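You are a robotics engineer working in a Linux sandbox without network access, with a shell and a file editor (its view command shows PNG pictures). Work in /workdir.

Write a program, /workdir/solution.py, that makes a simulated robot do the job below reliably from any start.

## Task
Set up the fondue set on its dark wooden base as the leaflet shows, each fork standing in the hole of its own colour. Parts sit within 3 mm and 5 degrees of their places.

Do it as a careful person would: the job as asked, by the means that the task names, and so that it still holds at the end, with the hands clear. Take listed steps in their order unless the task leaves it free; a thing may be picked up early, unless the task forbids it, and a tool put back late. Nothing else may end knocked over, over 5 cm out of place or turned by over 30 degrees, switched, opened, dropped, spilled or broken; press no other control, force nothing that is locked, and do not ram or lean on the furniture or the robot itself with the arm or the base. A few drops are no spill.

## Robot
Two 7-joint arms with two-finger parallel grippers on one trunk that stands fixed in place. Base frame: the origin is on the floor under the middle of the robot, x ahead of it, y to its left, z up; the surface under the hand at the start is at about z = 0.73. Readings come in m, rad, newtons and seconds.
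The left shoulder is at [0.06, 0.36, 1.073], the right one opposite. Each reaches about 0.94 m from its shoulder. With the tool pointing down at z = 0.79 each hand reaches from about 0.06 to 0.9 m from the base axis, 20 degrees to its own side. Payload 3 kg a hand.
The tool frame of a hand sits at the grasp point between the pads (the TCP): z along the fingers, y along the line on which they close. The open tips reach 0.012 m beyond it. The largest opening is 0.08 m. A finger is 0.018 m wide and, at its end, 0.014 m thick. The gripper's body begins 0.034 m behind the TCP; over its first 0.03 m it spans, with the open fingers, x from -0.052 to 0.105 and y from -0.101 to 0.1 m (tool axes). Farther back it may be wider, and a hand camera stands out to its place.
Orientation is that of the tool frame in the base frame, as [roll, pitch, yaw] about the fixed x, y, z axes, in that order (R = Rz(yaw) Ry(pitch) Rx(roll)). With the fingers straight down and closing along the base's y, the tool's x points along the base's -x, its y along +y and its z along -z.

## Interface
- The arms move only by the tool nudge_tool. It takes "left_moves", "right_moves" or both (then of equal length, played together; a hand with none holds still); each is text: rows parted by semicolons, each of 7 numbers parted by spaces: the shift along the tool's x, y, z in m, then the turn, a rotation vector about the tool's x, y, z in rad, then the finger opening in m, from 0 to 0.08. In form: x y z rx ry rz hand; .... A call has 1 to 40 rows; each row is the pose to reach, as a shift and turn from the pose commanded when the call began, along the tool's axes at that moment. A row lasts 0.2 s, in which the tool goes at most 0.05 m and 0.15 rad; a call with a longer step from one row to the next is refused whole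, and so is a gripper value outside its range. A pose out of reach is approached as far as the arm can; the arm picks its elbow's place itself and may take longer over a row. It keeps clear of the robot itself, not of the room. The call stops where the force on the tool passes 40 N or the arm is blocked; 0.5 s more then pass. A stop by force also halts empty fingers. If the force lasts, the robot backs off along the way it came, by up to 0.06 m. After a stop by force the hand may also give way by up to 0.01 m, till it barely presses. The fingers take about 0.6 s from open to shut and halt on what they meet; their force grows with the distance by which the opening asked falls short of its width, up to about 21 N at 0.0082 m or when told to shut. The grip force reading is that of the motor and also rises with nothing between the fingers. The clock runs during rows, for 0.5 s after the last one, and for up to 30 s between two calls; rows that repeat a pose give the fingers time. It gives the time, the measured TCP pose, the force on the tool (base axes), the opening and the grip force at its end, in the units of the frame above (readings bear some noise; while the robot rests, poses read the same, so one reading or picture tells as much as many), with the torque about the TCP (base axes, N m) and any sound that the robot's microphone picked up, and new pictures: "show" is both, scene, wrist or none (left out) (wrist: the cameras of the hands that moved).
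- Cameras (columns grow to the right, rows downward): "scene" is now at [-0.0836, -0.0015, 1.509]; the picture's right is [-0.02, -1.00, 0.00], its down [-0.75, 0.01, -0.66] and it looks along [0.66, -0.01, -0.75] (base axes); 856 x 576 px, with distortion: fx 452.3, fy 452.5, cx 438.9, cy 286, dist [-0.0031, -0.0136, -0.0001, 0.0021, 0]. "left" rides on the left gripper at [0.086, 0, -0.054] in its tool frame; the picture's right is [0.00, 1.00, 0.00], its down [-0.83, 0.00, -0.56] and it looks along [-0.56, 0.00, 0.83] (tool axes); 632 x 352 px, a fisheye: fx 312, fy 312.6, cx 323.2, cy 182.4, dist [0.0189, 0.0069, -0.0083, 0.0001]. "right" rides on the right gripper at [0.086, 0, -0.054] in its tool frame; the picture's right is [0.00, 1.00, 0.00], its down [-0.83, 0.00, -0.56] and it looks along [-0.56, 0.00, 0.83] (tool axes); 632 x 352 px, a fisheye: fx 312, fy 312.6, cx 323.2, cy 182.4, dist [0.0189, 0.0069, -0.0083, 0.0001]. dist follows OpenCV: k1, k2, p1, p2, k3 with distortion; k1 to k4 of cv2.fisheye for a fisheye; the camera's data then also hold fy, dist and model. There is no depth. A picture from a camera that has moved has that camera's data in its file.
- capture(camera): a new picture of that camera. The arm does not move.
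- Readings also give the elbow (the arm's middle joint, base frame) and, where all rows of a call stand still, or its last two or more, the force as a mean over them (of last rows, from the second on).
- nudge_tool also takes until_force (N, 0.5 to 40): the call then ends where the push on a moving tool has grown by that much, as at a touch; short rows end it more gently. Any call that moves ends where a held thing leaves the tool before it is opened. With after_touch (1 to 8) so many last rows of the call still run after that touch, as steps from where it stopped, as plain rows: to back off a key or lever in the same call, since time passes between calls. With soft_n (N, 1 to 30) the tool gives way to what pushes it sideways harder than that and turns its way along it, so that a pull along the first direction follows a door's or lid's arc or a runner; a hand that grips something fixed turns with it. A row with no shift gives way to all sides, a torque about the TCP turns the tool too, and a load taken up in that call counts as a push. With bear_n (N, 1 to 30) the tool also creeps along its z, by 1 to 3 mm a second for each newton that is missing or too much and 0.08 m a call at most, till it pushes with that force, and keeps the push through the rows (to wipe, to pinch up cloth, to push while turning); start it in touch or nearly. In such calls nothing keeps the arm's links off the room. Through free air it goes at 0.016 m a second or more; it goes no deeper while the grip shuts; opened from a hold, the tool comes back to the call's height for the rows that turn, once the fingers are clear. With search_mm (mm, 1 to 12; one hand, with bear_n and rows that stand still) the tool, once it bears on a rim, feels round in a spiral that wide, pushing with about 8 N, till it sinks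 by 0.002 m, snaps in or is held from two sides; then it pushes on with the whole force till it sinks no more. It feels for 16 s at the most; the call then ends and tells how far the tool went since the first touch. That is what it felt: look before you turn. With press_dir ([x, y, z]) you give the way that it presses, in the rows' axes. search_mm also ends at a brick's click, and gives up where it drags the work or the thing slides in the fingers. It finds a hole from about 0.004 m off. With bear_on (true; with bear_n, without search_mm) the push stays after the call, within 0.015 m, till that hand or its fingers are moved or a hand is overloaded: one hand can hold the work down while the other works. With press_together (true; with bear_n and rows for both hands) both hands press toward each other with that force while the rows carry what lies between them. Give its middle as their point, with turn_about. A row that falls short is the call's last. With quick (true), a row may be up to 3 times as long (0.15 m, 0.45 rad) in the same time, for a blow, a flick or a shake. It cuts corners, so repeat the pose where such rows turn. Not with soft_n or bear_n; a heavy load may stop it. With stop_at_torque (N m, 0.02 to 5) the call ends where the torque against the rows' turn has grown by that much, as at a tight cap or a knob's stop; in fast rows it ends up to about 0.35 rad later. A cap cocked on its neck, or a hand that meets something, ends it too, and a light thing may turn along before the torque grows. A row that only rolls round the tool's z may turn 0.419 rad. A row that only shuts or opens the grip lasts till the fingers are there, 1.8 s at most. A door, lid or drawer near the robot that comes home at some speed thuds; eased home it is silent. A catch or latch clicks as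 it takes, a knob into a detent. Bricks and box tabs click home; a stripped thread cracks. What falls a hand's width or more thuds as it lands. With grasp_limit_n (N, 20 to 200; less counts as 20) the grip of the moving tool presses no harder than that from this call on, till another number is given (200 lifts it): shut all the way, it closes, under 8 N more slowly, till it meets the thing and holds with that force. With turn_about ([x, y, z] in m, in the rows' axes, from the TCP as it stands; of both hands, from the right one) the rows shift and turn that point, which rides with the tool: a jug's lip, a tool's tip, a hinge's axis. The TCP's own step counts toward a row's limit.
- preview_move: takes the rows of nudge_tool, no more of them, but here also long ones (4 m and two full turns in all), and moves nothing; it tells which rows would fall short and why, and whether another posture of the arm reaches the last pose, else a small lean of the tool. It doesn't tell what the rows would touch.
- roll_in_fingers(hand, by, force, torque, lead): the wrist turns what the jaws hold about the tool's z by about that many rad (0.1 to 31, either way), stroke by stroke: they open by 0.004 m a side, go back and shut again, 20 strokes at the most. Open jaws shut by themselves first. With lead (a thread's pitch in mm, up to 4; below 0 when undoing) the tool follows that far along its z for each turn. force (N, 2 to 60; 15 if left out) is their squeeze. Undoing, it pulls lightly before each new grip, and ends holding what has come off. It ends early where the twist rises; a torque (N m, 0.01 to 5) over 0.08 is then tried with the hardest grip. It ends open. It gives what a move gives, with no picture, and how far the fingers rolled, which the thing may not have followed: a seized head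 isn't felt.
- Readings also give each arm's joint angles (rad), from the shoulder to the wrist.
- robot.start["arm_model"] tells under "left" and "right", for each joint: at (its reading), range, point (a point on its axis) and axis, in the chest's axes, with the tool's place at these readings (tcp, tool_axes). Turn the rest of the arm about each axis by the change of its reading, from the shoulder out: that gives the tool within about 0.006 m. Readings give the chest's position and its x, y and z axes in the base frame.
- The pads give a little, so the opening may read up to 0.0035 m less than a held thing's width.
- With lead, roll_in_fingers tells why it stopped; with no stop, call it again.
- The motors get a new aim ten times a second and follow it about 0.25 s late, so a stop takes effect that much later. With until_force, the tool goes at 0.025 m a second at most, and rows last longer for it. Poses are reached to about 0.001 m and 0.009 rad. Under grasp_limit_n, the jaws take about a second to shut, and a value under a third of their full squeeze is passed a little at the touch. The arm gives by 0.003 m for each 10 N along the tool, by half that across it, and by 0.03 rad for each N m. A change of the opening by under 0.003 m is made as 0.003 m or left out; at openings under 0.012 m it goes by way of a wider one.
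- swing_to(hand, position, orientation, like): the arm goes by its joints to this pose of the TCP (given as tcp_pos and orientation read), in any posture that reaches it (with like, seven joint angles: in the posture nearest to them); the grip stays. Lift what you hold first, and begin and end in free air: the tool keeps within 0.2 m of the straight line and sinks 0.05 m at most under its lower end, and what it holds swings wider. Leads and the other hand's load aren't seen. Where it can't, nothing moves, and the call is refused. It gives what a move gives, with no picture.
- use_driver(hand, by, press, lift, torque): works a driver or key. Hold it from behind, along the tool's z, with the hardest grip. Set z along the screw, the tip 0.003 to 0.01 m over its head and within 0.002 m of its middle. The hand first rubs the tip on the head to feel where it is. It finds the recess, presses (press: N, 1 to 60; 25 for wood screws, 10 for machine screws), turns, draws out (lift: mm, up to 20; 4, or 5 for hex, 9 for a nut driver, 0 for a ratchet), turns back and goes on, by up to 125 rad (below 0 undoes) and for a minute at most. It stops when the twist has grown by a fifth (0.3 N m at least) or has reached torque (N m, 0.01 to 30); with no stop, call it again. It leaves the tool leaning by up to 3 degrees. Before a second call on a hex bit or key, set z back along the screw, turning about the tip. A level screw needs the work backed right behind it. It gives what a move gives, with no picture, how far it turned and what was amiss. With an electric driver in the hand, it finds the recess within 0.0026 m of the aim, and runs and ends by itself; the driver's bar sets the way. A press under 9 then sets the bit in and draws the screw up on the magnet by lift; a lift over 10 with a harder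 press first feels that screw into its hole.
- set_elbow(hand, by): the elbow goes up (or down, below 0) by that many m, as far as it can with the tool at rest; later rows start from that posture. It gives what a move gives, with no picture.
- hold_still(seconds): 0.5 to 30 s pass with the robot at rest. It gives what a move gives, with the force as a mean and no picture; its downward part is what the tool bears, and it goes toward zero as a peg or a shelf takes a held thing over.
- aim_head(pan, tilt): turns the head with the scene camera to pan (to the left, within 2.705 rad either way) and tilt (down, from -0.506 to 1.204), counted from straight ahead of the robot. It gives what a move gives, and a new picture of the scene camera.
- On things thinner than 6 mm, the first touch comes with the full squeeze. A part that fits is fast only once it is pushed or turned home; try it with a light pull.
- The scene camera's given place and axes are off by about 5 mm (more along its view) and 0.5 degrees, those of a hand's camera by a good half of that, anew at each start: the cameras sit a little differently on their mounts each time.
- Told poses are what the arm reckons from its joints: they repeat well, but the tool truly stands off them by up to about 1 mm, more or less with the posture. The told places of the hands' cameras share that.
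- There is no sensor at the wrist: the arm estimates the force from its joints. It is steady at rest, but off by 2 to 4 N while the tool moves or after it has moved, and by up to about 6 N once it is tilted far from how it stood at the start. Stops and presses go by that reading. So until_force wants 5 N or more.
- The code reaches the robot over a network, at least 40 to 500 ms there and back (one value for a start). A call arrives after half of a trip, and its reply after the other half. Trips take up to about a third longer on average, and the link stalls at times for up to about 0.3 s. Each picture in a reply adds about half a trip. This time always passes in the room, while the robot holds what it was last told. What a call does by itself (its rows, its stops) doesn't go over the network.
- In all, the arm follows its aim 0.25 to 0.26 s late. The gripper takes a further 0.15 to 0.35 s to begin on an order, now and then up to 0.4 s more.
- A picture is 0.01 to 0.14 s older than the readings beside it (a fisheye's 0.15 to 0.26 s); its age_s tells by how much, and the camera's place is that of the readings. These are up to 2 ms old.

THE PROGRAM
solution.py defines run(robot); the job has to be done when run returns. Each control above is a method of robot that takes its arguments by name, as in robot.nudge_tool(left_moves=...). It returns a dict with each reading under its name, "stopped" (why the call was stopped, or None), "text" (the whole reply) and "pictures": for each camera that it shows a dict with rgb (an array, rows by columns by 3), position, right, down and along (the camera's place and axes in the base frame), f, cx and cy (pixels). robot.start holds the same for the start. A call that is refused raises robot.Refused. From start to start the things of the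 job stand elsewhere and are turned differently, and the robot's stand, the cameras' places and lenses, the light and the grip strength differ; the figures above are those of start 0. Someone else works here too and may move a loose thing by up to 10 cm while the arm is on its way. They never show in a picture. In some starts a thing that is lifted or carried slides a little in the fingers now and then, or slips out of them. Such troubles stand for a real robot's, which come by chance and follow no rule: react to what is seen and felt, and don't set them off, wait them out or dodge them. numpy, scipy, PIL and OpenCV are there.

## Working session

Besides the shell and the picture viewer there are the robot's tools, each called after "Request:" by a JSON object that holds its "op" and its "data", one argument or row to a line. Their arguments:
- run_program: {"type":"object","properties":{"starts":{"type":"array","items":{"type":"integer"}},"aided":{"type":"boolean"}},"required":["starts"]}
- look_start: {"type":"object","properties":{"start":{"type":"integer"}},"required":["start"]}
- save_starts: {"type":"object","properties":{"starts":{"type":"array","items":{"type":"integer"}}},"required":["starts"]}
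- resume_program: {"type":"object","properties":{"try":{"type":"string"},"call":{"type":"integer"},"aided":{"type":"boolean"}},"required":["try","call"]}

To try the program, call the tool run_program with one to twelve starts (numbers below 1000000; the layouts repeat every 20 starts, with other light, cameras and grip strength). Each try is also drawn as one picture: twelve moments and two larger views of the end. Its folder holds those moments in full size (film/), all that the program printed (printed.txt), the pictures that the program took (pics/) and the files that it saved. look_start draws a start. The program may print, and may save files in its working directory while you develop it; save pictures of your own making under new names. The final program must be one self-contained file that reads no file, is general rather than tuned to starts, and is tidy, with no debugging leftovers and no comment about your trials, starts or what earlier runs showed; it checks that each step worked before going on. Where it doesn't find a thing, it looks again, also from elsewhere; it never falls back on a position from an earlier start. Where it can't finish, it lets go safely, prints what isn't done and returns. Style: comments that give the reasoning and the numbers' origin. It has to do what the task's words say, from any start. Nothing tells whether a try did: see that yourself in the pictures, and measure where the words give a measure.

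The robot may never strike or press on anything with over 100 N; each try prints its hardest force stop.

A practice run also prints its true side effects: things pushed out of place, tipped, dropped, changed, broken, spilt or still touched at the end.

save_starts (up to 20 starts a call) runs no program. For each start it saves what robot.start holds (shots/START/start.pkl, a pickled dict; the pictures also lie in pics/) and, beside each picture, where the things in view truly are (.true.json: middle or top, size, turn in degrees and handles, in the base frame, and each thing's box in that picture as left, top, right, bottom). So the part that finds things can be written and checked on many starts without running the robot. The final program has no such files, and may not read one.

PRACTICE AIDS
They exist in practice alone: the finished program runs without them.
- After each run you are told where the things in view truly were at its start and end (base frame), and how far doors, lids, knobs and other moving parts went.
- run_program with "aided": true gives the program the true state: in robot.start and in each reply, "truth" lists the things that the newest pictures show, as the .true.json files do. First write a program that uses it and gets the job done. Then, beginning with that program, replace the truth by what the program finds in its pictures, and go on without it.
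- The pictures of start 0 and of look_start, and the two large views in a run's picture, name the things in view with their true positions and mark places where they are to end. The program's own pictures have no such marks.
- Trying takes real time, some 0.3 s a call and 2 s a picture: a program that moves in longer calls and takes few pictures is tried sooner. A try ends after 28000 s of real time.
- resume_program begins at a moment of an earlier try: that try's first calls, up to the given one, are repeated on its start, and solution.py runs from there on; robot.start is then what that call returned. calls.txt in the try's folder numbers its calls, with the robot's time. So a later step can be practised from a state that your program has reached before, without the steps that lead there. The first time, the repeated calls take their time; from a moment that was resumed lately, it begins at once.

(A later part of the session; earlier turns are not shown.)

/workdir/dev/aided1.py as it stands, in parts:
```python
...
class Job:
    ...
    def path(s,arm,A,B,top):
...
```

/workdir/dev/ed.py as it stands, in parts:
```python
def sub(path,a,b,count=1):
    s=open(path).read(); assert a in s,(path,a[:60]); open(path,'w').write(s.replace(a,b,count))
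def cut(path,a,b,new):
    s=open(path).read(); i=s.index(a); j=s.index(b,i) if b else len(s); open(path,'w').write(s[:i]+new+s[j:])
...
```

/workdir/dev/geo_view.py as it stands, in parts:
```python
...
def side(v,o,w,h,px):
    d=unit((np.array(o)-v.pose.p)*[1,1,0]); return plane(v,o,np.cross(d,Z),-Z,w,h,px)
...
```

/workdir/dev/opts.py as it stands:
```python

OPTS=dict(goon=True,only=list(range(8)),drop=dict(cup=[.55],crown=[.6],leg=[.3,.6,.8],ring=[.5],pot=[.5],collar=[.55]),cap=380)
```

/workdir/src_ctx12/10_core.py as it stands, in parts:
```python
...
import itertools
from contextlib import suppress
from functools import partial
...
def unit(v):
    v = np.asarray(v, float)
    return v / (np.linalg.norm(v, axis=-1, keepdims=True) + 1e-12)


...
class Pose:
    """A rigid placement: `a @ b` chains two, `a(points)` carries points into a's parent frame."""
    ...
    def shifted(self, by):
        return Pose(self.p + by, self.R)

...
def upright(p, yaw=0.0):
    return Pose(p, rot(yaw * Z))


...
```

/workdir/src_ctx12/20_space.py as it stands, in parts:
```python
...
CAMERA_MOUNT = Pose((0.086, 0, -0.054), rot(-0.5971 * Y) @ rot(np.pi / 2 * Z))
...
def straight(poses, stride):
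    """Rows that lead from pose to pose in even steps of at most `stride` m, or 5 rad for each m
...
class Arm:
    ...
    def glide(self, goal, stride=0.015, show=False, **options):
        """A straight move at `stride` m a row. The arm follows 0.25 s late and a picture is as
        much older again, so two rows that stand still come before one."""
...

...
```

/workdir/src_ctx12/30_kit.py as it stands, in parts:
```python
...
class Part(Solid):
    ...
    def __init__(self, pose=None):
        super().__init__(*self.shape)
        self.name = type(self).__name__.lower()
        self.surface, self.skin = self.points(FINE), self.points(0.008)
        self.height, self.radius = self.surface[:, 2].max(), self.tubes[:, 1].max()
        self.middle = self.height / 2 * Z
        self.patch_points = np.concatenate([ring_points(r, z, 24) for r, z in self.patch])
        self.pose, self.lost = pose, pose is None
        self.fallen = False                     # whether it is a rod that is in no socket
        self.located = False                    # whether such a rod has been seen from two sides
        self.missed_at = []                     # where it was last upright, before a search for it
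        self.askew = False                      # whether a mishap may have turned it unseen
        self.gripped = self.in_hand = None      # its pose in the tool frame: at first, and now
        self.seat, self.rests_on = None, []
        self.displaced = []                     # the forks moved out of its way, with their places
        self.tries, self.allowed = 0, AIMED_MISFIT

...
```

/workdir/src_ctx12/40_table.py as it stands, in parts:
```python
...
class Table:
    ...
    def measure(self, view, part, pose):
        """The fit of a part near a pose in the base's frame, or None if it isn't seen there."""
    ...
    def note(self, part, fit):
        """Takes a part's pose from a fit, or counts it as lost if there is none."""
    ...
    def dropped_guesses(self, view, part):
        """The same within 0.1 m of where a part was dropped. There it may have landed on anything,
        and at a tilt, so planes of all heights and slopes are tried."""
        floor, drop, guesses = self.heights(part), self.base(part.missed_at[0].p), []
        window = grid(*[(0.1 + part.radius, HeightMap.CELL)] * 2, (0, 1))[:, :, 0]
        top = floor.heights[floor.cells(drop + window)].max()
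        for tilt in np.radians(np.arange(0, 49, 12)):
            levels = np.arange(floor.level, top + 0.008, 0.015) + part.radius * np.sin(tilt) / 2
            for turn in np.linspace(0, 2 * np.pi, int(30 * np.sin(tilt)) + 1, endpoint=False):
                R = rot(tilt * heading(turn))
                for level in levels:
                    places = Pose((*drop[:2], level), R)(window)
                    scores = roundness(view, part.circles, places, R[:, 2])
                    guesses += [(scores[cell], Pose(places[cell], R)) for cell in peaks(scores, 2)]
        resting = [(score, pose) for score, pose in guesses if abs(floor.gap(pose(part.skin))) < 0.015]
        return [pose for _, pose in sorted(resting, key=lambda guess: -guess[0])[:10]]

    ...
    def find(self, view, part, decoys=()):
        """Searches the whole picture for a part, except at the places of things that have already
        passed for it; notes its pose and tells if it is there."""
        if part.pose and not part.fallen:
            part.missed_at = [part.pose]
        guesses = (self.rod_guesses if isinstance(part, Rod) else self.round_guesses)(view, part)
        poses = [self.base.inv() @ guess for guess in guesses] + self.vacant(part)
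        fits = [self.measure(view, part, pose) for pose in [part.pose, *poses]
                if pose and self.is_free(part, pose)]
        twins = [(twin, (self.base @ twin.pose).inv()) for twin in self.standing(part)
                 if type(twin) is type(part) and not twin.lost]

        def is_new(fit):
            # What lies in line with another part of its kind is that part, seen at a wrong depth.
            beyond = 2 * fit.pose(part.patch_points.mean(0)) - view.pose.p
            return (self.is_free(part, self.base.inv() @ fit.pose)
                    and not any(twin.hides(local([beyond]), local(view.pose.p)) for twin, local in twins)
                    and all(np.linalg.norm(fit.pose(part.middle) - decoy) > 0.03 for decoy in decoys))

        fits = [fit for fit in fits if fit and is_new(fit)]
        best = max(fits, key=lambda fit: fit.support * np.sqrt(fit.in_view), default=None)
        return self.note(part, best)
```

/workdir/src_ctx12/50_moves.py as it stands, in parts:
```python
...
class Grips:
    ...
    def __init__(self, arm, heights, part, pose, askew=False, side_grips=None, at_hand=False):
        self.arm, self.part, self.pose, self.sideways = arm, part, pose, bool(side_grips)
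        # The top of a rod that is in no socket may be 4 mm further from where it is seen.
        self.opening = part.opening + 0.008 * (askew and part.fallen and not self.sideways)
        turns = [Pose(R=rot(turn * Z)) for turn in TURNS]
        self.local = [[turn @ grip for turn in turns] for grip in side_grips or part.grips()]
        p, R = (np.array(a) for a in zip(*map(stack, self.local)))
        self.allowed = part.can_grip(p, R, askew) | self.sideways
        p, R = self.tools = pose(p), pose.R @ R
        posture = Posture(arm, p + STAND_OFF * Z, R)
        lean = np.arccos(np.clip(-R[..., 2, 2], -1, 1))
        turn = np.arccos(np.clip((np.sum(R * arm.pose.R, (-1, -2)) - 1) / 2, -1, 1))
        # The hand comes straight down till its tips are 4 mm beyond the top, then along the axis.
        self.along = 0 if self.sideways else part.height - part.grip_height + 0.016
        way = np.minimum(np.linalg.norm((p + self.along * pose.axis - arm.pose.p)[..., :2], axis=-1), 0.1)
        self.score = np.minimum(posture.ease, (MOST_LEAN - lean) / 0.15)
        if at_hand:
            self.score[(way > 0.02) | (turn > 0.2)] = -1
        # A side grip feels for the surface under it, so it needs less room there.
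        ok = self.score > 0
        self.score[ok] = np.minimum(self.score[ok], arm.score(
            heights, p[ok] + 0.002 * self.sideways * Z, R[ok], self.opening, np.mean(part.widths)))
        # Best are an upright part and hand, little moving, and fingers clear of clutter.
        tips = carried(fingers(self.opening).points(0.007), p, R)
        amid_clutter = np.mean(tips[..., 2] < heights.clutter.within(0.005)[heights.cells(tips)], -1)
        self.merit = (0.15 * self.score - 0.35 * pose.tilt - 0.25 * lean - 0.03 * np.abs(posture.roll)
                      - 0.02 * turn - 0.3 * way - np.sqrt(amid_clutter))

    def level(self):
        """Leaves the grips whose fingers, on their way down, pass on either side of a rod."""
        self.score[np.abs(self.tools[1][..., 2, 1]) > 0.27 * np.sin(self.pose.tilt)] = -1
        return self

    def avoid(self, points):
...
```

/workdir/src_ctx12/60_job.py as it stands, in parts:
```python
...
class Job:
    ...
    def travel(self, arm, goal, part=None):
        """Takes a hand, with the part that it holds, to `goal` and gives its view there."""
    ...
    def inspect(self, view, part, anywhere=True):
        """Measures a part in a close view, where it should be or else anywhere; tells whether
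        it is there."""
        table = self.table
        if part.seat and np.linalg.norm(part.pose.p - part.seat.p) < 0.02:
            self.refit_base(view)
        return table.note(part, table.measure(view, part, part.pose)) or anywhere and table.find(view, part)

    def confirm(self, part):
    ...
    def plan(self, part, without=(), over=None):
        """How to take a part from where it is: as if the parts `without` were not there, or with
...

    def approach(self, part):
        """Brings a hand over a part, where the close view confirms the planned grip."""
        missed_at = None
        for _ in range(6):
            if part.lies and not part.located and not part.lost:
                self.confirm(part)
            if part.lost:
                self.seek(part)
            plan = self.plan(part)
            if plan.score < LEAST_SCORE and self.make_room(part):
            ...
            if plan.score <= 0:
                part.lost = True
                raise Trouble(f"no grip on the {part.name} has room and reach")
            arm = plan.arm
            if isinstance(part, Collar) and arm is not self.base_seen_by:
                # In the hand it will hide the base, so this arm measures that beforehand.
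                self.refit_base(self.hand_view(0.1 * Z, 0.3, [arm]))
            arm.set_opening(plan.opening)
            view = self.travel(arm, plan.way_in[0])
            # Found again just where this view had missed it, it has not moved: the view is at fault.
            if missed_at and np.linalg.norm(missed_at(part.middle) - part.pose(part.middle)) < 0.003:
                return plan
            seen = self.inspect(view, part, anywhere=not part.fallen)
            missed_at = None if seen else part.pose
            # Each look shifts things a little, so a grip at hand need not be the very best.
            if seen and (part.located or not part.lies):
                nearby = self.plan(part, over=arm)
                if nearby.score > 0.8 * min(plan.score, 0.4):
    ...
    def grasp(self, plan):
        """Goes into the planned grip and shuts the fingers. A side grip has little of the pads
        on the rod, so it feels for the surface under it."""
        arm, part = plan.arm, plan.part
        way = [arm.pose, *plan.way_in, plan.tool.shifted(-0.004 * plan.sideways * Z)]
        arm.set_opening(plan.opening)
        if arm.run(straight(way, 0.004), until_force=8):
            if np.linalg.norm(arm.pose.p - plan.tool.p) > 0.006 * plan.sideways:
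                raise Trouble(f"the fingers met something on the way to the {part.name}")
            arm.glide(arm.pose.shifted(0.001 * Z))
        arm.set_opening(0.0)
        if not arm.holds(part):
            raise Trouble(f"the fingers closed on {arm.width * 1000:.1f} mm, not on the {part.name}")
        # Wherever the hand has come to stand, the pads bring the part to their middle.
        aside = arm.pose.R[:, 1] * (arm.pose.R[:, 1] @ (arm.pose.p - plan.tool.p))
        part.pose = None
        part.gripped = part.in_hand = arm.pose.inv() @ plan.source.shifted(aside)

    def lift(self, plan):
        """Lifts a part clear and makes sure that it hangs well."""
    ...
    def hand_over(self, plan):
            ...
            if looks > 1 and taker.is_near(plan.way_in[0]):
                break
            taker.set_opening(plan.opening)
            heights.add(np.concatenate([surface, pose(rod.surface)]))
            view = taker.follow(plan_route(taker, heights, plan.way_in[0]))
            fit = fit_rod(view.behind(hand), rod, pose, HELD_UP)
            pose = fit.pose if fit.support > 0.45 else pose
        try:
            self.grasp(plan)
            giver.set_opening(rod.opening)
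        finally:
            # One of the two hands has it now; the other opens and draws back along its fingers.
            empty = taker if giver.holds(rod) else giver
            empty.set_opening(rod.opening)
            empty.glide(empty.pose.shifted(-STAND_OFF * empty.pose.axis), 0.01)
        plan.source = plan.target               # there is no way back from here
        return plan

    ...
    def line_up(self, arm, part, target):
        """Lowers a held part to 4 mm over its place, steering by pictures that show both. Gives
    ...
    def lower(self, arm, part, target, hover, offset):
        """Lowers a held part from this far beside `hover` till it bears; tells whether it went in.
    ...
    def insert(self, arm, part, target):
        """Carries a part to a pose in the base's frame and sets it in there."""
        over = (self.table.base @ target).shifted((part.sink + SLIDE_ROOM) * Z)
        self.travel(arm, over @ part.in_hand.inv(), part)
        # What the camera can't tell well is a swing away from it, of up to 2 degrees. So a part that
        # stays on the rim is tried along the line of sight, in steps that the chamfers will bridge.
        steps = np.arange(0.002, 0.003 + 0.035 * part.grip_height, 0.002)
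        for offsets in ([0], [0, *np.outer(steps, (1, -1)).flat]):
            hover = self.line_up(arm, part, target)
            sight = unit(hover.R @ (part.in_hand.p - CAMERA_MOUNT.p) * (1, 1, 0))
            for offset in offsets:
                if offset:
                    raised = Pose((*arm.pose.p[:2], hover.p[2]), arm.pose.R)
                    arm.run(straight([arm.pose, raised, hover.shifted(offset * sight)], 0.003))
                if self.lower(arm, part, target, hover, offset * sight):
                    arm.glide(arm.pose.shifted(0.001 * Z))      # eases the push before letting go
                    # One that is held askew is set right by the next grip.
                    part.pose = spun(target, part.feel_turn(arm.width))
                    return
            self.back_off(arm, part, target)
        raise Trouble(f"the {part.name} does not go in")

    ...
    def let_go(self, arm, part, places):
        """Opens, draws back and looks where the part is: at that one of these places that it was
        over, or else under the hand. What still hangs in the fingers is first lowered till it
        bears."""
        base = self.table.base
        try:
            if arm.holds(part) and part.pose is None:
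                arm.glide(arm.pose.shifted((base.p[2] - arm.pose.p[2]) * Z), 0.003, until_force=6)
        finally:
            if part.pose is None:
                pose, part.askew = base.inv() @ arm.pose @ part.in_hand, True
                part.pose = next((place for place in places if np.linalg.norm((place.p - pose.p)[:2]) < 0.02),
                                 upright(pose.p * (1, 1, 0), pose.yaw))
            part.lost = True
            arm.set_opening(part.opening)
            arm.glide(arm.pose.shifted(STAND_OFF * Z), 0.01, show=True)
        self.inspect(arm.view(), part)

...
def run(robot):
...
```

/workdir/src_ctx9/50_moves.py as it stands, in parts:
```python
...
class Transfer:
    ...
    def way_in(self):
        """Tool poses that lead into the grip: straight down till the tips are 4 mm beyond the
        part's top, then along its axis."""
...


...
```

```bash
cd /workdir; cat > /tmp/e1.py <<'EOF'
import sys; sys.path.insert(0,'dev')
from ed import *
sub(C,"from contextlib import suppress","from contextlib import contextmanager, suppress")
sub(K,"""        self.askew = False                      # whether a mishap may have turned it unseen
""","""        self.dropped_at = None                  # where it left the fingers, until it is taken again
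        self.askew = False                      # whether a mishap may have turned it unseen
        self.failed_grips = []                  # tool poses that could not be reached or shut on it
""")
sub(T,"self.base(part.missed_at[0].p), []","self.base(part.dropped_at.p), []")
sub(T,"""        guesses = (self.rod_guesses if isinstance(part, Rod) else self.round_guesses)(view, part)
""","""        guesses = (self.rod_guesses if isinstance(part, Rod) else self.round_guesses)(view, part)
        if part.circles and part.dropped_at:
            guesses += self.dropped_guesses(view, part)
""")
sub(J,"""        return table.note(part, table.measure(view, part, part.pose)) or anywhere and table.find(view, part)
""","""        fit = table.measure(view, part, part.pose)
        # A round part that was dropped can match fairly at a wrong tilt, so all others are tried.
        sure = table.note(part, fit) and (fit.support > 0.7 or not (part.circles and part.dropped_at))
        return table.find(view, part) if anywhere and not sure else not part.lost
""")
sub(J,"""                                 upright(pose.p * (1, 1, 0), pose.yaw))
""","""                                 upright(pose.p * (1, 1, 0), pose.yaw))
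                part.dropped_at = part.pose
""")
sub(J,"        part.pose = None\n        part.gripped","        part.pose = part.dropped_at = None\n        part.gripped")
sub(J,"""    def approach(self, part):
""","""    @contextmanager
    def trying(self, plan):
        \"\"\"Where a grip fails, the part is sought anew and other grips on it are preferred.\"\"\"
        try:
            yield
        except Trouble:
            plan.part.failed_grips.append(plan.tool)
            plan.part.lost = True
            raise

    def approach(self, part):
""")
sub(J,"""            view = self.travel(arm, plan.way_in[0])
""","""            with self.trying(plan):
                view = self.travel(arm, plan.way_in[0])
""")
sub(J,"""        try:
            self.grasp(plan)
            self.lift(plan)
            if plan.to_hand_over:""","""        try:
            with self.trying(plan):
                self.grasp(plan)
            self.lift(plan)
            if plan.to_hand_over:""")
sub(M,"""        turn = np.arccos(np.clip((np.sum(R * arm.pose.R, (-1, -2)) - 1) / 2, -1, 1))
""","""        turn = self.turn_from(arm.pose)
""")
sub(M,"""                      - 0.02 * turn - 0.3 * way - np.sqrt(amid_clutter))
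""","""                      - 0.02 * turn - 0.3 * way - np.sqrt(amid_clutter))
        for failed in part.failed_grips:
            self.merit -= 0.4 * (np.linalg.norm(p - failed.p, axis=-1) < 0.02) * (self.turn_from(failed) < 0.4)

    def turn_from(self, pose):
        return np.arccos(np.clip((np.sum(self.tools[1] * pose.R, (-1, -2)) - 1) / 2, -1, 1))
""")
cut(J,"        # What the camera can't tell well is a swing","                    arm.glide(arm.pose.shifted(0.001 * Z))      # eases","""        # What the camera can't tell well is a swing away from it, of up to 2 degrees. So a part that
        # stays on the rim is tried along the line of sight, in steps that the chamfers will bridge,
        # and then to either side. Offsets are complex: along that line, and across it.
        steps = np.arange(0.0018, 0.003 + 0.035 * part.grip_height, 0.002)
        probes = [0, *np.outer(steps, (1, -1)).flat, *(0.0018 * np.exp(1j * np.radians([60, 240, 120, 300])))]
        for tries in (1, len(probes)):
            hover = self.line_up(arm, part, target)
            sight = unit(hover.R @ (part.in_hand.p - CAMERA_MOUNT.p) * (1, 1, 0))
            for probe in probes[:tries]:
                offset = probe.real * sight + probe.imag * np.cross(Z, sight)
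                if probe:
                    raised = Pose((*arm.pose.p[:2], hover.p[2]), arm.pose.R)
                    arm.run(straight([arm.pose, raised, hover.shifted(offset)], 0.003))
                if self.lower(arm, part, target, hover, offset):
""")
EOF
python /tmp/e1.py; sed -n '/def insert/,/does not go in/p' src/60_job.py; printf '\nOPTS={}\n' > dev/opts.py; dev/build.sh; cat dev/t_parts.py; cat dev/brief.sh
```

```text
    def insert(self, arm, part, target):
        """Carries a part to a pose in the base's frame and sets it in there."""
        over = (self.table.base @ target).shifted((part.sink + SLIDE_ROOM) * Z)
        self.travel(arm, over @ part.in_hand.inv(), part)
        # What the camera can't tell well is a swing away from it, of up to 2 degrees. So a part that
        # stays on the rim is tried along the line of sight, in steps that the chamfers will bridge,
        # and then to either side. Offsets are complex: along that line, and across it.
        steps = np.arange(0.0018, 0.003 + 0.035 * part.grip_height, 0.002)
        probes = [0, *np.outer(steps, (1, -1)).flat, *(0.0018 * np.exp(1j * np.radians([60, 240, 120, 300])))]
        for tries in (1, len(probes)):
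            hover = self.line_up(arm, part, target)
            sight = unit(hover.R @ (part.in_hand.p - CAMERA_MOUNT.p) * (1, 1, 0))
            for probe in probes[:tries]:
                offset = probe.real * sight + probe.imag * np.cross(Z, sight)
                if probe:
                    raised = Pose((*arm.pose.p[:2], hover.p[2]), arm.pose.R)
                    arm.run(straight([arm.pose, raised, hover.shifted(offset)], 0.003))
                if self.lower(arm, part, target, hover, offset):
                    arm.glide(arm.pose.shifted(0.001 * Z))      # eases the push before letting go
                    # One that is held askew is set right by the next grip.
                    part.pose = spun(target, part.feel_turn(arm.width))
                    return
            self.back_off(arm, part, target)
        raise Trouble(f"the {part.name} does not go in")
2580 solution.py
exec(open('/workdir/dev/lib.py').read())
R={k:[] for k in NAMES}; ims=[]
for n in eval(sys.argv[1]):
    t0=time.time(); st=start_of(n); v=View(st['pictures']['scene']); f=find_base(v); T=Table(f.pose,find_leaflet(v,f.pose)); tb=true_base(n); line_=[]
    for name in ('burner crown','pot ring','splash collar','cheese pot','burner cup'):
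        k=NAMES[name]; part=type(k)(); T.parts.append(part); ok=T.find(v,part); t=[t for t in true_things(n) if t['name']==name][0]
        if not ok: line_.append(k.name+' MISSING'); continue
        P=tb@part.pose; c=np.median(v.colours((T.base@part.pose)(k.patch_points)),0)+1
        line_.append('%s %.0f/%.0f/%.0f b%.2f'%(k.name,1e3*np.linalg.norm(P(k.height/2*Z)-t['centre']),np.degrees(P.tilt)-t['tilt'],np.degrees(wrap(P.yaw-np.radians(t['yaw']),k.period or 1e-9)),c[2]/c[0]))
    T.parts+=[Leg(Pose(p)) for p in LEG_SLOTS]+[Fork(Pose(p)) for p in FORK_SLOTS]
    T.note_clutter(v); t1=time.time(); H=T.heights()
    print(n,mm(T.leaflet.p[:2],0),' | '.join(line_),'%.1fs %.2fs'%(t1-t0,time.time()-t1),flush=True)
    if len(ims)<6:
        p=v.read(v.project(HeightMap.places(.73))); h=np.clip((H.heights-.725)/.1,0,1)[...,None]**.6*255*np.ones(3); ims.append(Image.fromarray(np.hstack([a[60:470,90:660][::-1,::-1] for a in (p,h)]).astype(np.uint8)).resize((948,341)))
sheet(ims,2)
#!/bin/bash
# brief.sh RUN FROM TO: decisions only
awk -v a=$2 -v b=$3 '/^   #[0-9]+/{n=substr($1,2)+0} n>=a && n<=b {if ($0 ~ /^   #/) {if ($0 ~ /TOUCH|reach/) print} else print "#" n, $0}' /workdir/runs/$1/log.txt | grep -v "fit.* base sup\|REVIEW\|^#[0-9]* *$" | sed "s/'until_force': /uf/; s/'show': 'wrist'/pic/; s/  */ /g; s/ d \[[^]]*\]//; s/ best .* marks/ marks/; s/ merit [-0-9.]*//; s/ clock:.*//; s/vs truth//; s/fork //" | cut -c1-${4:-150}
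```

```bash
cd /workdir; (timeout 500 python dev/t_parts.py "range(10)" > /tmp/p1.txt 2>&1 &) ; timeout 500 python dev/t_parts.py "range(10,20)" > /tmp/p2.txt 2>&1; sleep 5; cat /tmp/p1.txt /tmp/p2.txt | cut -c1-200
```

```text
0 [-202.  320.] crown 1/1/1 b0.33 | ring 2/1/-1 b0.89 | collar 2/2/0 b0.87 | pot 5/1/-1 b0.76 | cup 5/-10/-0 b0.83 17.7s 0.09s
1 [-199.  320.] crown 1/2/1 b0.35 | ring 2/1/-0 b0.93 | collar 1/1/-0 b0.93 | pot 4/1/5 b0.85 | cup 7/-8/0 b0.94 17.6s 0.16s
2 [-216.  327.] crown 6/-12/-1 b0.33 | ring 1/1/-0 b0.93 | collar 1/1/-0 b0.91 | pot 3/1/1 b0.77 | cup 3/3/-0 b0.82 17.8s 0.08s
3 [-261.  335.] crown 2/2/-0 b0.41 | ring 3/1/-1 b0.92 | collar 1/1/-0 b0.89 | pot 0/1/-0 b0.76 | cup 3/2/0 b0.87 18.0s 0.10s
4 [-199.  332.] crown MISSING | ring 1/0/1 b0.85 | collar 3/2/0 b0.88 | pot 2/1/-0 b0.78 | cup 3/5/0 b0.81 16.4s 0.25s
5 [-202.  322.] crown 1/1/1 b0.35 | ring 2/1/-0 b0.96 | collar 1/1/-0 b0.95 | pot 5/2/1 b0.82 | cup 3/2/0 b0.89 16.4s 0.37s
6 [-202.  324.] crown 3/1/-3 b0.36 | ring 2/1/0 b0.89 | collar 2/1/0 b0.89 | pot 2/2/0 b0.76 | cup 5/2/-0 b0.85 18.0s 0.65s
7 [-199.  320.] crown 1/1/-1 b0.42 | ring 3/1/-1 b1.06 | collar 2/0/0 b1.05 | pot 4/2/20 b0.89 | cup 6/-8/-0 b0.97 16.5s 0.05s
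8 [-201.  330.] crown 10/-17/6 b0.34 | ring 3/1/1 b0.86 | collar 3/1/0 b0.82 | pot 3/1/0 b0.77 | cup 16/1/-0 b0.83 17.5s 0.63s
9 [-200.  324.] crown 1/2/-2 b0.37 | ring 2/1/-1 b0.85 | collar 1/1/0 b0.88 | pot 1/1/-2 b0.71 | cup 7/-6/-0 b0.77 16.5s 0.14s
10 [-198.  324.] crown 1/2/-3 b0.38 | ring 2/0/-0 b0.86 | collar 1/1/0 b0.84 | pot 4/1/59 b0.73 | cup 6/-8/0 b0.79 17.9s 0.08s
11 [-203.  319.] crown 1/1/0 b0.32 | ring 1/1/-1 b0.83 | collar 2/1/-0 b0.82 | pot 2/2/50 b0.78 | cup 6/-10/0 b0.79 17.6s 0.47s
12 [-229.  328.] crown 7/-16/10 b0.51 | ring 1/1/-1 b0.87 | collar 1/0/0 b0.85 | pot 5/2/1 b0.78 | cup 3/2/0 b0.80 17.0s 0.28s
13 [-200.  326.] crown 8/-11/2 b0.35 | ring 3/0/-1 b0.82 | collar 2/2/0 b0.81 | pot 2/2/-2 b0.70 | cup 5/2/0 b0.78 17.9s 0.05s
14 [-199.  322.] crown 12/1/-1 b0.39 | ring 3/0/-1 b0.92 | collar 0/1/0 b0.84 | pot 3/1/-0 b0.81 | cup 2/3/0 b0.86 17.8s 0.08s
15 [-202.  324.] crown 1/1/1 b0.61 | ring 2/1/-0 b0.89 | collar 1/1/0 b0.84 | pot 19/-7/-7 b0.79 | cup 8/-6/0 b0.81 16.8s 0.05s
16 [-202.  324.] crown 1/2/-1 b0.43 | ring 2/1/1 b1.01 | collar 1/1/0 b0.97 | pot 3/2/-23 b0.88 | cup 5/-10/-0 b0.93 18.2s 0.05s
17 [-199.  322.] crown 6/-11/-2 b0.43 | ring 2/0/-1 b0.86 | collar 1/0/-0 b0.85 | pot 3/2/-0 b0.76 | cup 3/2/-0 b0.82 17.1s 0.05s
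18 [-198.  324.] crown 2/0/-2 b0.42 | ring 2/0/-2 b0.88 | collar 2/2/0 b0.86 | pot 2/2/1 b0.77 | cup 7/-13/0 b0.84 17.0s 0.05s
19 [-197.  328.] crown 2/2/-3 b0.40 | ring 3/1/-1 b0.93 | collar 0/0/0 b0.93 | pot 2/2/-0 b0.81 | cup 3/3/0 b0.87 16.7s 0.59s
```

Request:
{"op": "run_program", "data": {
  "starts": [211,213,214,217,218,204],
  "aided": true
}}

```text
start 211: the program ran to its end; ended at 205 s after 44 calls; force stops 0; side effects: none; picture: runs/025_start211/film.png
truly, at the start (base frame, m): burner cup middle [0.447, -0.037, 0.754], turned -92.0 degrees; burner crown middle [0.525, -0.07, 0.751], turned 90.0 degrees; stand leg middle [0.515, -0.15, 0.786], turned 90.0 degrees; stand leg middle [0.515, -0.195, 0.786], turned 90.0 degrees; stand leg middle [0.515, -0.24, 0.786], turned 90.0 degrees; pot ring middle [0.695, -0.43, 0.751], turned 90.0 degrees; cheese pot middle [0.731, 0.224, 0.779], turned -77.0 degrees; splash collar middle [0.537, -0.35, 0.751], turned 90.0 degrees; fondue fork middle [0.525, 0.253, 0.836], turned 90.0 degrees; fondue fork middle [0.525, 0.127, 0.836], turned 90.0 degrees; fondue fork middle [0.525, 0.295, 0.836], turned 90.0 degrees; fondue fork middle [0.525, 0.085, 0.836], turned 90.0 degrees; fondue fork middle [0.525, 0.211, 0.836], turned 90.0 degrees; fondue fork middle [0.525, 0.169, 0.836], turned 90.0 degrees; peg middle [0.36, 0.2, 0.738], turned 174.0 degrees; peg middle [0.355, 0.255, 0.738], turned -175.0 degrees
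truly, at the end (base frame, m): burner cup middle [0.447, -0.037, 0.754], turned -92.0 degrees; burner crown middle [0.525, -0.07, 0.751], turned 90.0 degrees; stand leg middle [0.515, -0.15, 0.786], turned 90.0 degrees; stand leg middle [0.515, -0.195, 0.786], turned 90.0 degrees; stand leg middle [0.515, -0.24, 0.786], turned 90.0 degrees; pot ring middle [0.695, -0.43, 0.751], turned 90.0 degrees; cheese pot middle [0.731, 0.224, 0.779], turned -77.0 degrees; splash collar middle [0.537, -0.35, 0.751], turned 90.0 degrees; fondue fork middle [0.525, 0.253, 0.836], turned 90.0 degrees; fondue fork middle [0.525, 0.127, 0.836], turned 90.0 degrees; fondue fork middle [0.525, 0.295, 0.836], turned 90.0 degrees; fondue fork middle [0.525, 0.085, 0.836], turned 90.0 degrees; fondue fork middle [0.525, 0.211, 0.836], turned 90.0 degrees; fondue fork middle [0.525, 0.169, 0.836], turned 90.0 degrees; teal t-shirt middle [0.418, 0.578, 0.752], its own corners (two of the hem, then the upper outer ends) [[0.376, 0.598, 0.731], [0.411, 0.564, 0.752], [0.334, 0.645, 0.733], [0.386, 0.504, 0.731]], the middle of its top edge [0.518, 0.656, 0.734], 24% lying open; fondue leaflet middle [0.35, -0.3, 0.863], turned 90.0 degrees
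 TROUBLES #21 no hand camera can get a view there, #28 no hand camera can get a view there, #43 the cup was not found misfits  ['Not done: the cup was not found. Not in place: all parts.\n']

start 213: the program ran to its end; ended at 651 s after 195 calls; force stops 0; side effects: none; picture: runs/025_start213/film.png
truly, at the start (base frame, m): burner cup middle [0.467, 0.183, 0.757], turned -133.0 degrees; burner crown middle [0.438, 0.014, 0.747], turned 125.0 degrees; stand leg middle [0.515, -0.1, 0.786], turned 90.0 degrees; stand leg middle [0.515, -0.145, 0.786], turned 90.0 degrees; stand leg middle [0.515, -0.19, 0.786], turned 90.0 degrees; pot ring middle [0.695, -0.38, 0.751], turned 90.0 degrees; cheese pot middle [0.715, 0.303, 0.779], turned 54.0 degrees; splash collar middle [0.537, -0.3, 0.751], turned 90.0 degrees; fondue fork middle [0.525, 0.303, 0.836], turned 90.0 degrees; fondue fork middle [0.525, 0.177, 0.836], turned 90.0 degrees; fondue fork middle [0.525, 0.345, 0.836], turned 90.0 degrees; fondue fork middle [0.525, 0.135, 0.836], turned 90.0 degrees; fondue fork middle [0.525, 0.261, 0.836], turned 90.0 degrees; fondue fork middle [0.525, 0.219, 0.836], turned 90.0 degrees; fondue base middle [0.677, -0.05, 0.761], turned 90.0 degrees; fondue parts board middle [0.615, -0.05, 0.749], turned 90.0 degrees
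truly, at the end (base frame, m): burner cup middle [0.677, -0.05, 0.767], turned -155.0 degrees; burner crown middle [0.677, -0.05, 0.79], turned 60.0 degrees; stand leg middle [0.706, 0.001, 0.794], turned 91.0 degrees; stand leg middle [0.707, -0.101, 0.794], turned 83.0 degrees; stand leg middle [0.618, -0.05, 0.794], turned 90.0 degrees; pot ring middle [0.676, -0.05, 0.833], turned -150.0 degrees; cheese pot middle [0.675, -0.049, 0.871], turned 90.0 degrees; splash collar middle [0.676, -0.05, 0.915], turned 113.0 degrees; fondue fork middle [0.727, -0.177, 0.846], turned 90.0 degrees; fondue fork middle [0.677, -0.177, 0.846], turned 90.0 degrees; fondue fork middle [0.627, -0.177, 0.846], turned -90.0 degrees; fondue fork middle [0.727, 0.077, 0.846], turned 90.0 degrees; fondue fork middle [0.677, 0.078, 0.846], turned 90.0 degrees; fondue fork middle [0.627, 0.078, 0.846], turned 90.0 degrees; teal t-shirt middle [0.418, 0.628, 0.752], its own corners (two of the hem, then the upper outer ends) [[0.376, 0.648, 0.731], [0.411, 0.614, 0.752], [0.334, 0.695, 0.733], [0.386, 0.554, 0.731]], the middle of its top edge [0.517, 0.706, 0.734], 24% lying open
 TROUBLES  misfits cu0.2 cr0.2 le0.2 le0.1 le0.1 ri0.3 po0.4 co0.9 fo0.1 fo0.1 fo0.1 fo0.1 fo0.1 fo0.2 []

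start 214: the program ran to its end; ended at 765 s after 218 calls; force stops 0; side effects: none; picture: runs/025_start214/film.png
truly, at the start (base frame, m): burner cup middle [0.59, -0.081, 0.757], turned 36.0 degrees; burner crown middle [0.48, -0.016, 0.742], turned 96.0 degrees; stand leg middle [0.565, -0.15, 0.786], turned 90.0 degrees; stand leg middle [0.565, -0.195, 0.786], turned 90.0 degrees; stand leg middle [0.565, -0.24, 0.786], turned 90.0 degrees; pot ring middle [0.745, -0.43, 0.751], turned 90.0 degrees; cheese pot middle [0.803, 0.189, 0.779], turned 26.0 degrees; splash collar middle [0.587, -0.35, 0.751], turned 90.0 degrees; fondue fork middle [0.575, 0.253, 0.836], turned 90.0 degrees; fondue fork middle [0.575, 0.127, 0.836], turned 90.0 degrees; fondue fork middle [0.575, 0.295, 0.836], turned 90.0 degrees; fondue fork middle [0.575, 0.085, 0.836], turned 90.0 degrees; fondue fork middle [0.575, 0.211, 0.836], turned 90.0 degrees; fondue fork middle [0.575, 0.169, 0.836], turned 90.0 degrees; fondue leaflet middle [0.4, -0.3, 0.863], turned 90.0 degrees; fondue parts board middle [0.665, -0.1, 0.749], turned 90.0 degrees
truly, at the end (base frame, m): burner cup middle [0.728, -0.099, 0.767], turned 35.0 degrees; burner crown middle [0.728, -0.099, 0.79], turned 30.0 degrees; stand leg middle [0.757, -0.049, 0.794], turned -179.0 degrees; stand leg middle [0.756, -0.151, 0.794], turned 113.0 degrees; stand leg middle [0.668, -0.1, 0.794], turned 98.0 degrees; pot ring middle [0.727, -0.1, 0.833], turned -150.0 degrees; cheese pot middle [0.727, -0.099, 0.871], turned 90.0 degrees; splash collar middle [0.728, -0.099, 0.915], turned 98.0 degrees; fondue fork middle [0.777, -0.226, 0.846], turned 90.0 degrees; fondue fork middle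 [0.727, -0.227, 0.846], turned 90.0 degrees; fondue fork middle [0.677, -0.227, 0.846], turned 90.0 degrees; fondue fork middle [0.777, 0.027, 0.846], turned 90.0 degrees; fondue fork middle [0.727, 0.027, 0.846], turned 90.0 degrees; fondue fork middle [0.677, 0.027, 0.846], turned 90.0 degrees; teal t-shirt middle [0.468, 0.578, 0.752], its own corners (two of the hem, then the upper outer ends) [[0.426, 0.598, 0.731], [0.461, 0.564, 0.752], [0.384, 0.645, 0.733], [0.436, 0.504, 0.731]], the middle of its top edge [0.567, 0.656, 0.734], 24% lying open; fondue leaflet middle [0.4, -0.3, 0.863], turned 90.0 degrees
 TROUBLES  misfits cu0.5 cr0.4 le0.2 le0.2 le0.2 ri0.2 po0.4 co0.6 fo0.2 fo0.2 fo0.2 fo0.3 fo0.3 fo0.2 []

start 217: the program ran to its end; ended at 725 s after 219 calls; force stops 0; side effects: none; picture: runs/025_start217/film.png
truly, at the start (base frame, m): burner cup middle [0.557, -0.079, 0.757], turned 9.0 degrees; burner crown middle [0.439, -0.018, 0.747], turned -55.0 degrees; stand leg middle [0.515, -0.15, 0.786], turned 90.0 degrees; stand leg middle [0.515, -0.195, 0.786], turned 90.0 degrees; stand leg middle [0.515, -0.24, 0.786], turned 90.0 degrees; pot ring middle [0.695, -0.43, 0.751], turned 90.0 degrees; cheese pot middle [0.75, 0.181, 0.779], turned 7.0 degrees; splash collar middle [0.537, -0.35, 0.751], turned 90.0 degrees; fondue fork middle [0.525, 0.253, 0.836], turned 90.0 degrees; fondue fork middle [0.525, 0.127, 0.836], turned 90.0 degrees; fondue fork middle [0.525, 0.295, 0.836], turned 90.0 degrees; fondue fork middle [0.525, 0.085, 0.836], turned 90.0 degrees; fondue fork middle [0.525, 0.211, 0.836], turned 90.0 degrees; fondue fork middle [0.525, 0.169, 0.836], turned 90.0 degrees; fondue leaflet middle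 [0.35, -0.3, 0.863], turned 90.0 degrees; fondue base middle [0.677, -0.1, 0.761], turned 90.0 degrees
truly, at the end (base frame, m): burner cup middle [0.677, -0.1, 0.767], turned 8.0 degrees; burner crown middle [0.677, -0.1, 0.79], turned -89.0 degrees; stand leg middle [0.706, -0.049, 0.794], turned 113.0 degrees; stand leg middle [0.707, -0.151, 0.794], turned 83.0 degrees; stand leg middle [0.618, -0.1, 0.794], turned 98.0 degrees; pot ring middle [0.676, -0.1, 0.833], turned -150.0 degrees; cheese pot middle [0.676, -0.1, 0.871], turned 90.0 degrees; splash collar middle [0.676, -0.099, 0.915], turned 105.0 degrees; fondue fork middle [0.727, -0.227, 0.846], turned 91.0 degrees; fondue fork middle [0.677, -0.227, 0.846], turned 90.0 degrees; fondue fork middle [0.627, -0.227, 0.846], turned -90.0 degrees; fondue fork middle [0.727, 0.027, 0.846], turned 90.0 degrees; fondue fork middle [0.677, 0.028, 0.846], turned 90.0 degrees; fondue fork middle [0.627, 0.027, 0.846], turned 90.0 degrees; teal t-shirt middle [0.418, 0.578, 0.752], its own corners (two of the hem, then the upper outer ends) [[0.376, 0.598, 0.731], [0.411, 0.564, 0.752], [0.334, 0.645, 0.733], [0.386, 0.504, 0.731]], the middle of its top edge [0.517, 0.656, 0.734], 24% lying open; fondue leaflet middle [0.35, -0.3, 0.863], turned 90.0 degrees
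 TROUBLES  misfits cu0.7 cr0.4 le0.2 le0.2 le0.1 ri0.3 po0.1 co0.1 fo0.2 fo0.2 fo0.1 fo0.1 fo0.2 fo0.3 []

start 218: the program ran to its end; ended at 368 s after 127 calls; force stops 0; side effects: none; picture: runs/025_start218/film.png
truly, at the start (base frame, m): burner cup middle [0.454, 0.238, 0.756], turned 128.0 degrees; burner crown middle [0.497, 0.06, 0.751], turned 149.0 degrees; stand leg middle [0.515, -0.1, 0.786], turned 90.0 degrees; stand leg middle [0.515, -0.145, 0.786], turned 90.0 degrees; stand leg middle [0.515, -0.19, 0.786], turned 90.0 degrees; pot ring middle [0.695, -0.38, 0.751], turned 90.0 degrees; cheese pot middle [0.708, 0.3, 0.779], turned -31.0 degrees; splash collar middle [0.537, -0.3, 0.751], turned 90.0 degrees; fondue fork middle [0.525, 0.303, 0.836], turned 90.0 degrees; fondue fork middle [0.525, 0.177, 0.836], turned 90.0 degrees; fondue fork middle [0.525, 0.345, 0.836], turned 90.0 degrees; fondue fork middle [0.525, 0.135, 0.836], turned 90.0 degrees; fondue fork middle [0.525, 0.261, 0.836], turned 90.0 degrees; fondue fork middle [0.525, 0.219, 0.836], turned 90.0 degrees; peg middle [0.355, 0.305, 0.738], turned -175.0 degrees; peg middle [0.36, 0.25, 0.738], turned 174.0 degrees
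truly, at the end (base frame, m): burner cup middle [0.676, -0.051, 0.767], turned 126.0 degrees; burner crown middle [0.676, -0.051, 0.79], turned 54.0 degrees; stand leg middle [0.515, -0.1, 0.786], turned 90.0 degrees; stand leg middle [0.515, -0.145, 0.786], turned 90.0 degrees; stand leg middle [0.515, -0.19, 0.786], turned 90.0 degrees; pot ring middle [0.695, -0.38, 0.751], turned 90.0 degrees; cheese pot middle [0.708, 0.3, 0.779], turned -31.0 degrees; splash collar middle [0.537, -0.3, 0.751], turned 90.0 degrees; fondue fork middle [0.525, 0.303, 0.836], turned 90.0 degrees; fondue fork middle [0.525, 0.177, 0.836], turned 90.0 degrees; fondue fork middle [0.525, 0.345, 0.836], turned 90.0 degrees; fondue fork middle [0.525, 0.135, 0.836], turned 90.0 degrees; fondue fork middle [0.525, 0.261, 0.836], turned 90.0 degrees; fondue fork middle [0.525, 0.219, 0.836], turned 90.0 degrees; teal t-shirt middle [0.418, 0.628, 0.752], its own corners (two of the hem, then the upper outer ends) [[0.376, 0.648, 0.731], [0.411, 0.614, 0.752], [0.334, 0.695, 0.733], [0.386, 0.554, 0.731]], the middle of its top edge [0.518, 0.706, 0.734], 24% lying open
 TROUBLES #125 the crown did not get to its place misfits cu0.4 cr1.2 le72.2 le65.6 le58.0 ri113.6 po121.0 co110.1 fo173.0 fo127.9 fo176.9 fo69.4 fo79.0 fo57.7 ['Not done: the crown did not get to its place. Not in place: crown, leg, leg, leg, ring, pot, collar, fork, fork, fork, fork, fork, fork.\n']

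start 204: the program ran to its end; ended at 781 s after 239 calls; force stops 0; side effects: none; picture: runs/025_start204/film.png
truly, at the start (base frame, m): burner cup middle [0.713, 0.04, 0.757], turned -103.0 degrees; burner crown middle [0.809, -0.124, 0.747], turned 44.0 degrees; stand leg middle [0.735, 0.1, 0.786], turned -90.0 degrees; stand leg middle [0.735, 0.145, 0.786], turned -90.0 degrees; stand leg middle [0.735, 0.19, 0.786], turned -90.0 degrees; pot ring middle [0.555, 0.38, 0.751], turned -90.0 degrees; cheese pot middle [0.484, -0.259, 0.779], turned -173.0 degrees; splash collar middle [0.713, 0.3, 0.751], turned -90.0 degrees; fondue fork middle [0.725, -0.303, 0.836], turned -90.0 degrees; fondue fork middle [0.725, -0.177, 0.836], turned -90.0 degrees; fondue fork middle [0.725, -0.345, 0.836], turned -90.0 degrees; fondue fork middle [0.725, -0.135, 0.836], turned -90.0 degrees; fondue fork middle [0.725, -0.261, 0.836], turned -90.0 degrees; fondue fork middle [0.725, -0.219, 0.836], turned -90.0 degrees; fondue base middle [0.573, 0.05, 0.761], turned -90.0 degrees; fondue leaflet middle [0.9, 0.25, 0.863], turned -90.0 degrees
truly, at the end (base frame, m): burner cup middle [0.573, 0.049, 0.767], turned 8.0 degrees; stand leg middle [0.543, -0.001, 0.794], turned -29.0 degrees; stand leg middle [0.544, 0.101, 0.794], turned -23.0 degrees; pot ring middle [0.572, 0.051, 0.833], turned 150.0 degrees; cheese pot middle [0.572, 0.049, 0.871], turned -90.0 degrees; splash collar middle [0.572, 0.049, 0.915], turned -111.0 degrees; fondue fork middle [0.523, 0.177, 0.846], turned -90.0 degrees; fondue fork middle [0.573, 0.177, 0.846], turned -90.0 degrees; fondue fork middle [0.623, 0.177, 0.846], turned -90.0 degrees; fondue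 fork middle [0.523, -0.077, 0.846], turned -90.0 degrees; fondue fork middle [0.573, -0.077, 0.846], turned -90.0 degrees; fondue fork middle [0.623, -0.077, 0.846], turned -90.0 degrees; serviette middle [0.39, -0.723, 0.747], its own corners [[0.393, -0.654, 0.733], [0.321, -0.71, 0.731], [0.37, -0.859, 0.731], [0.47, -0.72, 0.731]], 34% lying open
 TROUBLES  misfits cu0.3 cr0.3 le0.2 le0.2 le0.3 ri0.3 po0.2 co0.3 fo0.2 fo0.1 fo0.7 fo0.4 fo0.1 fo0.1 []
```

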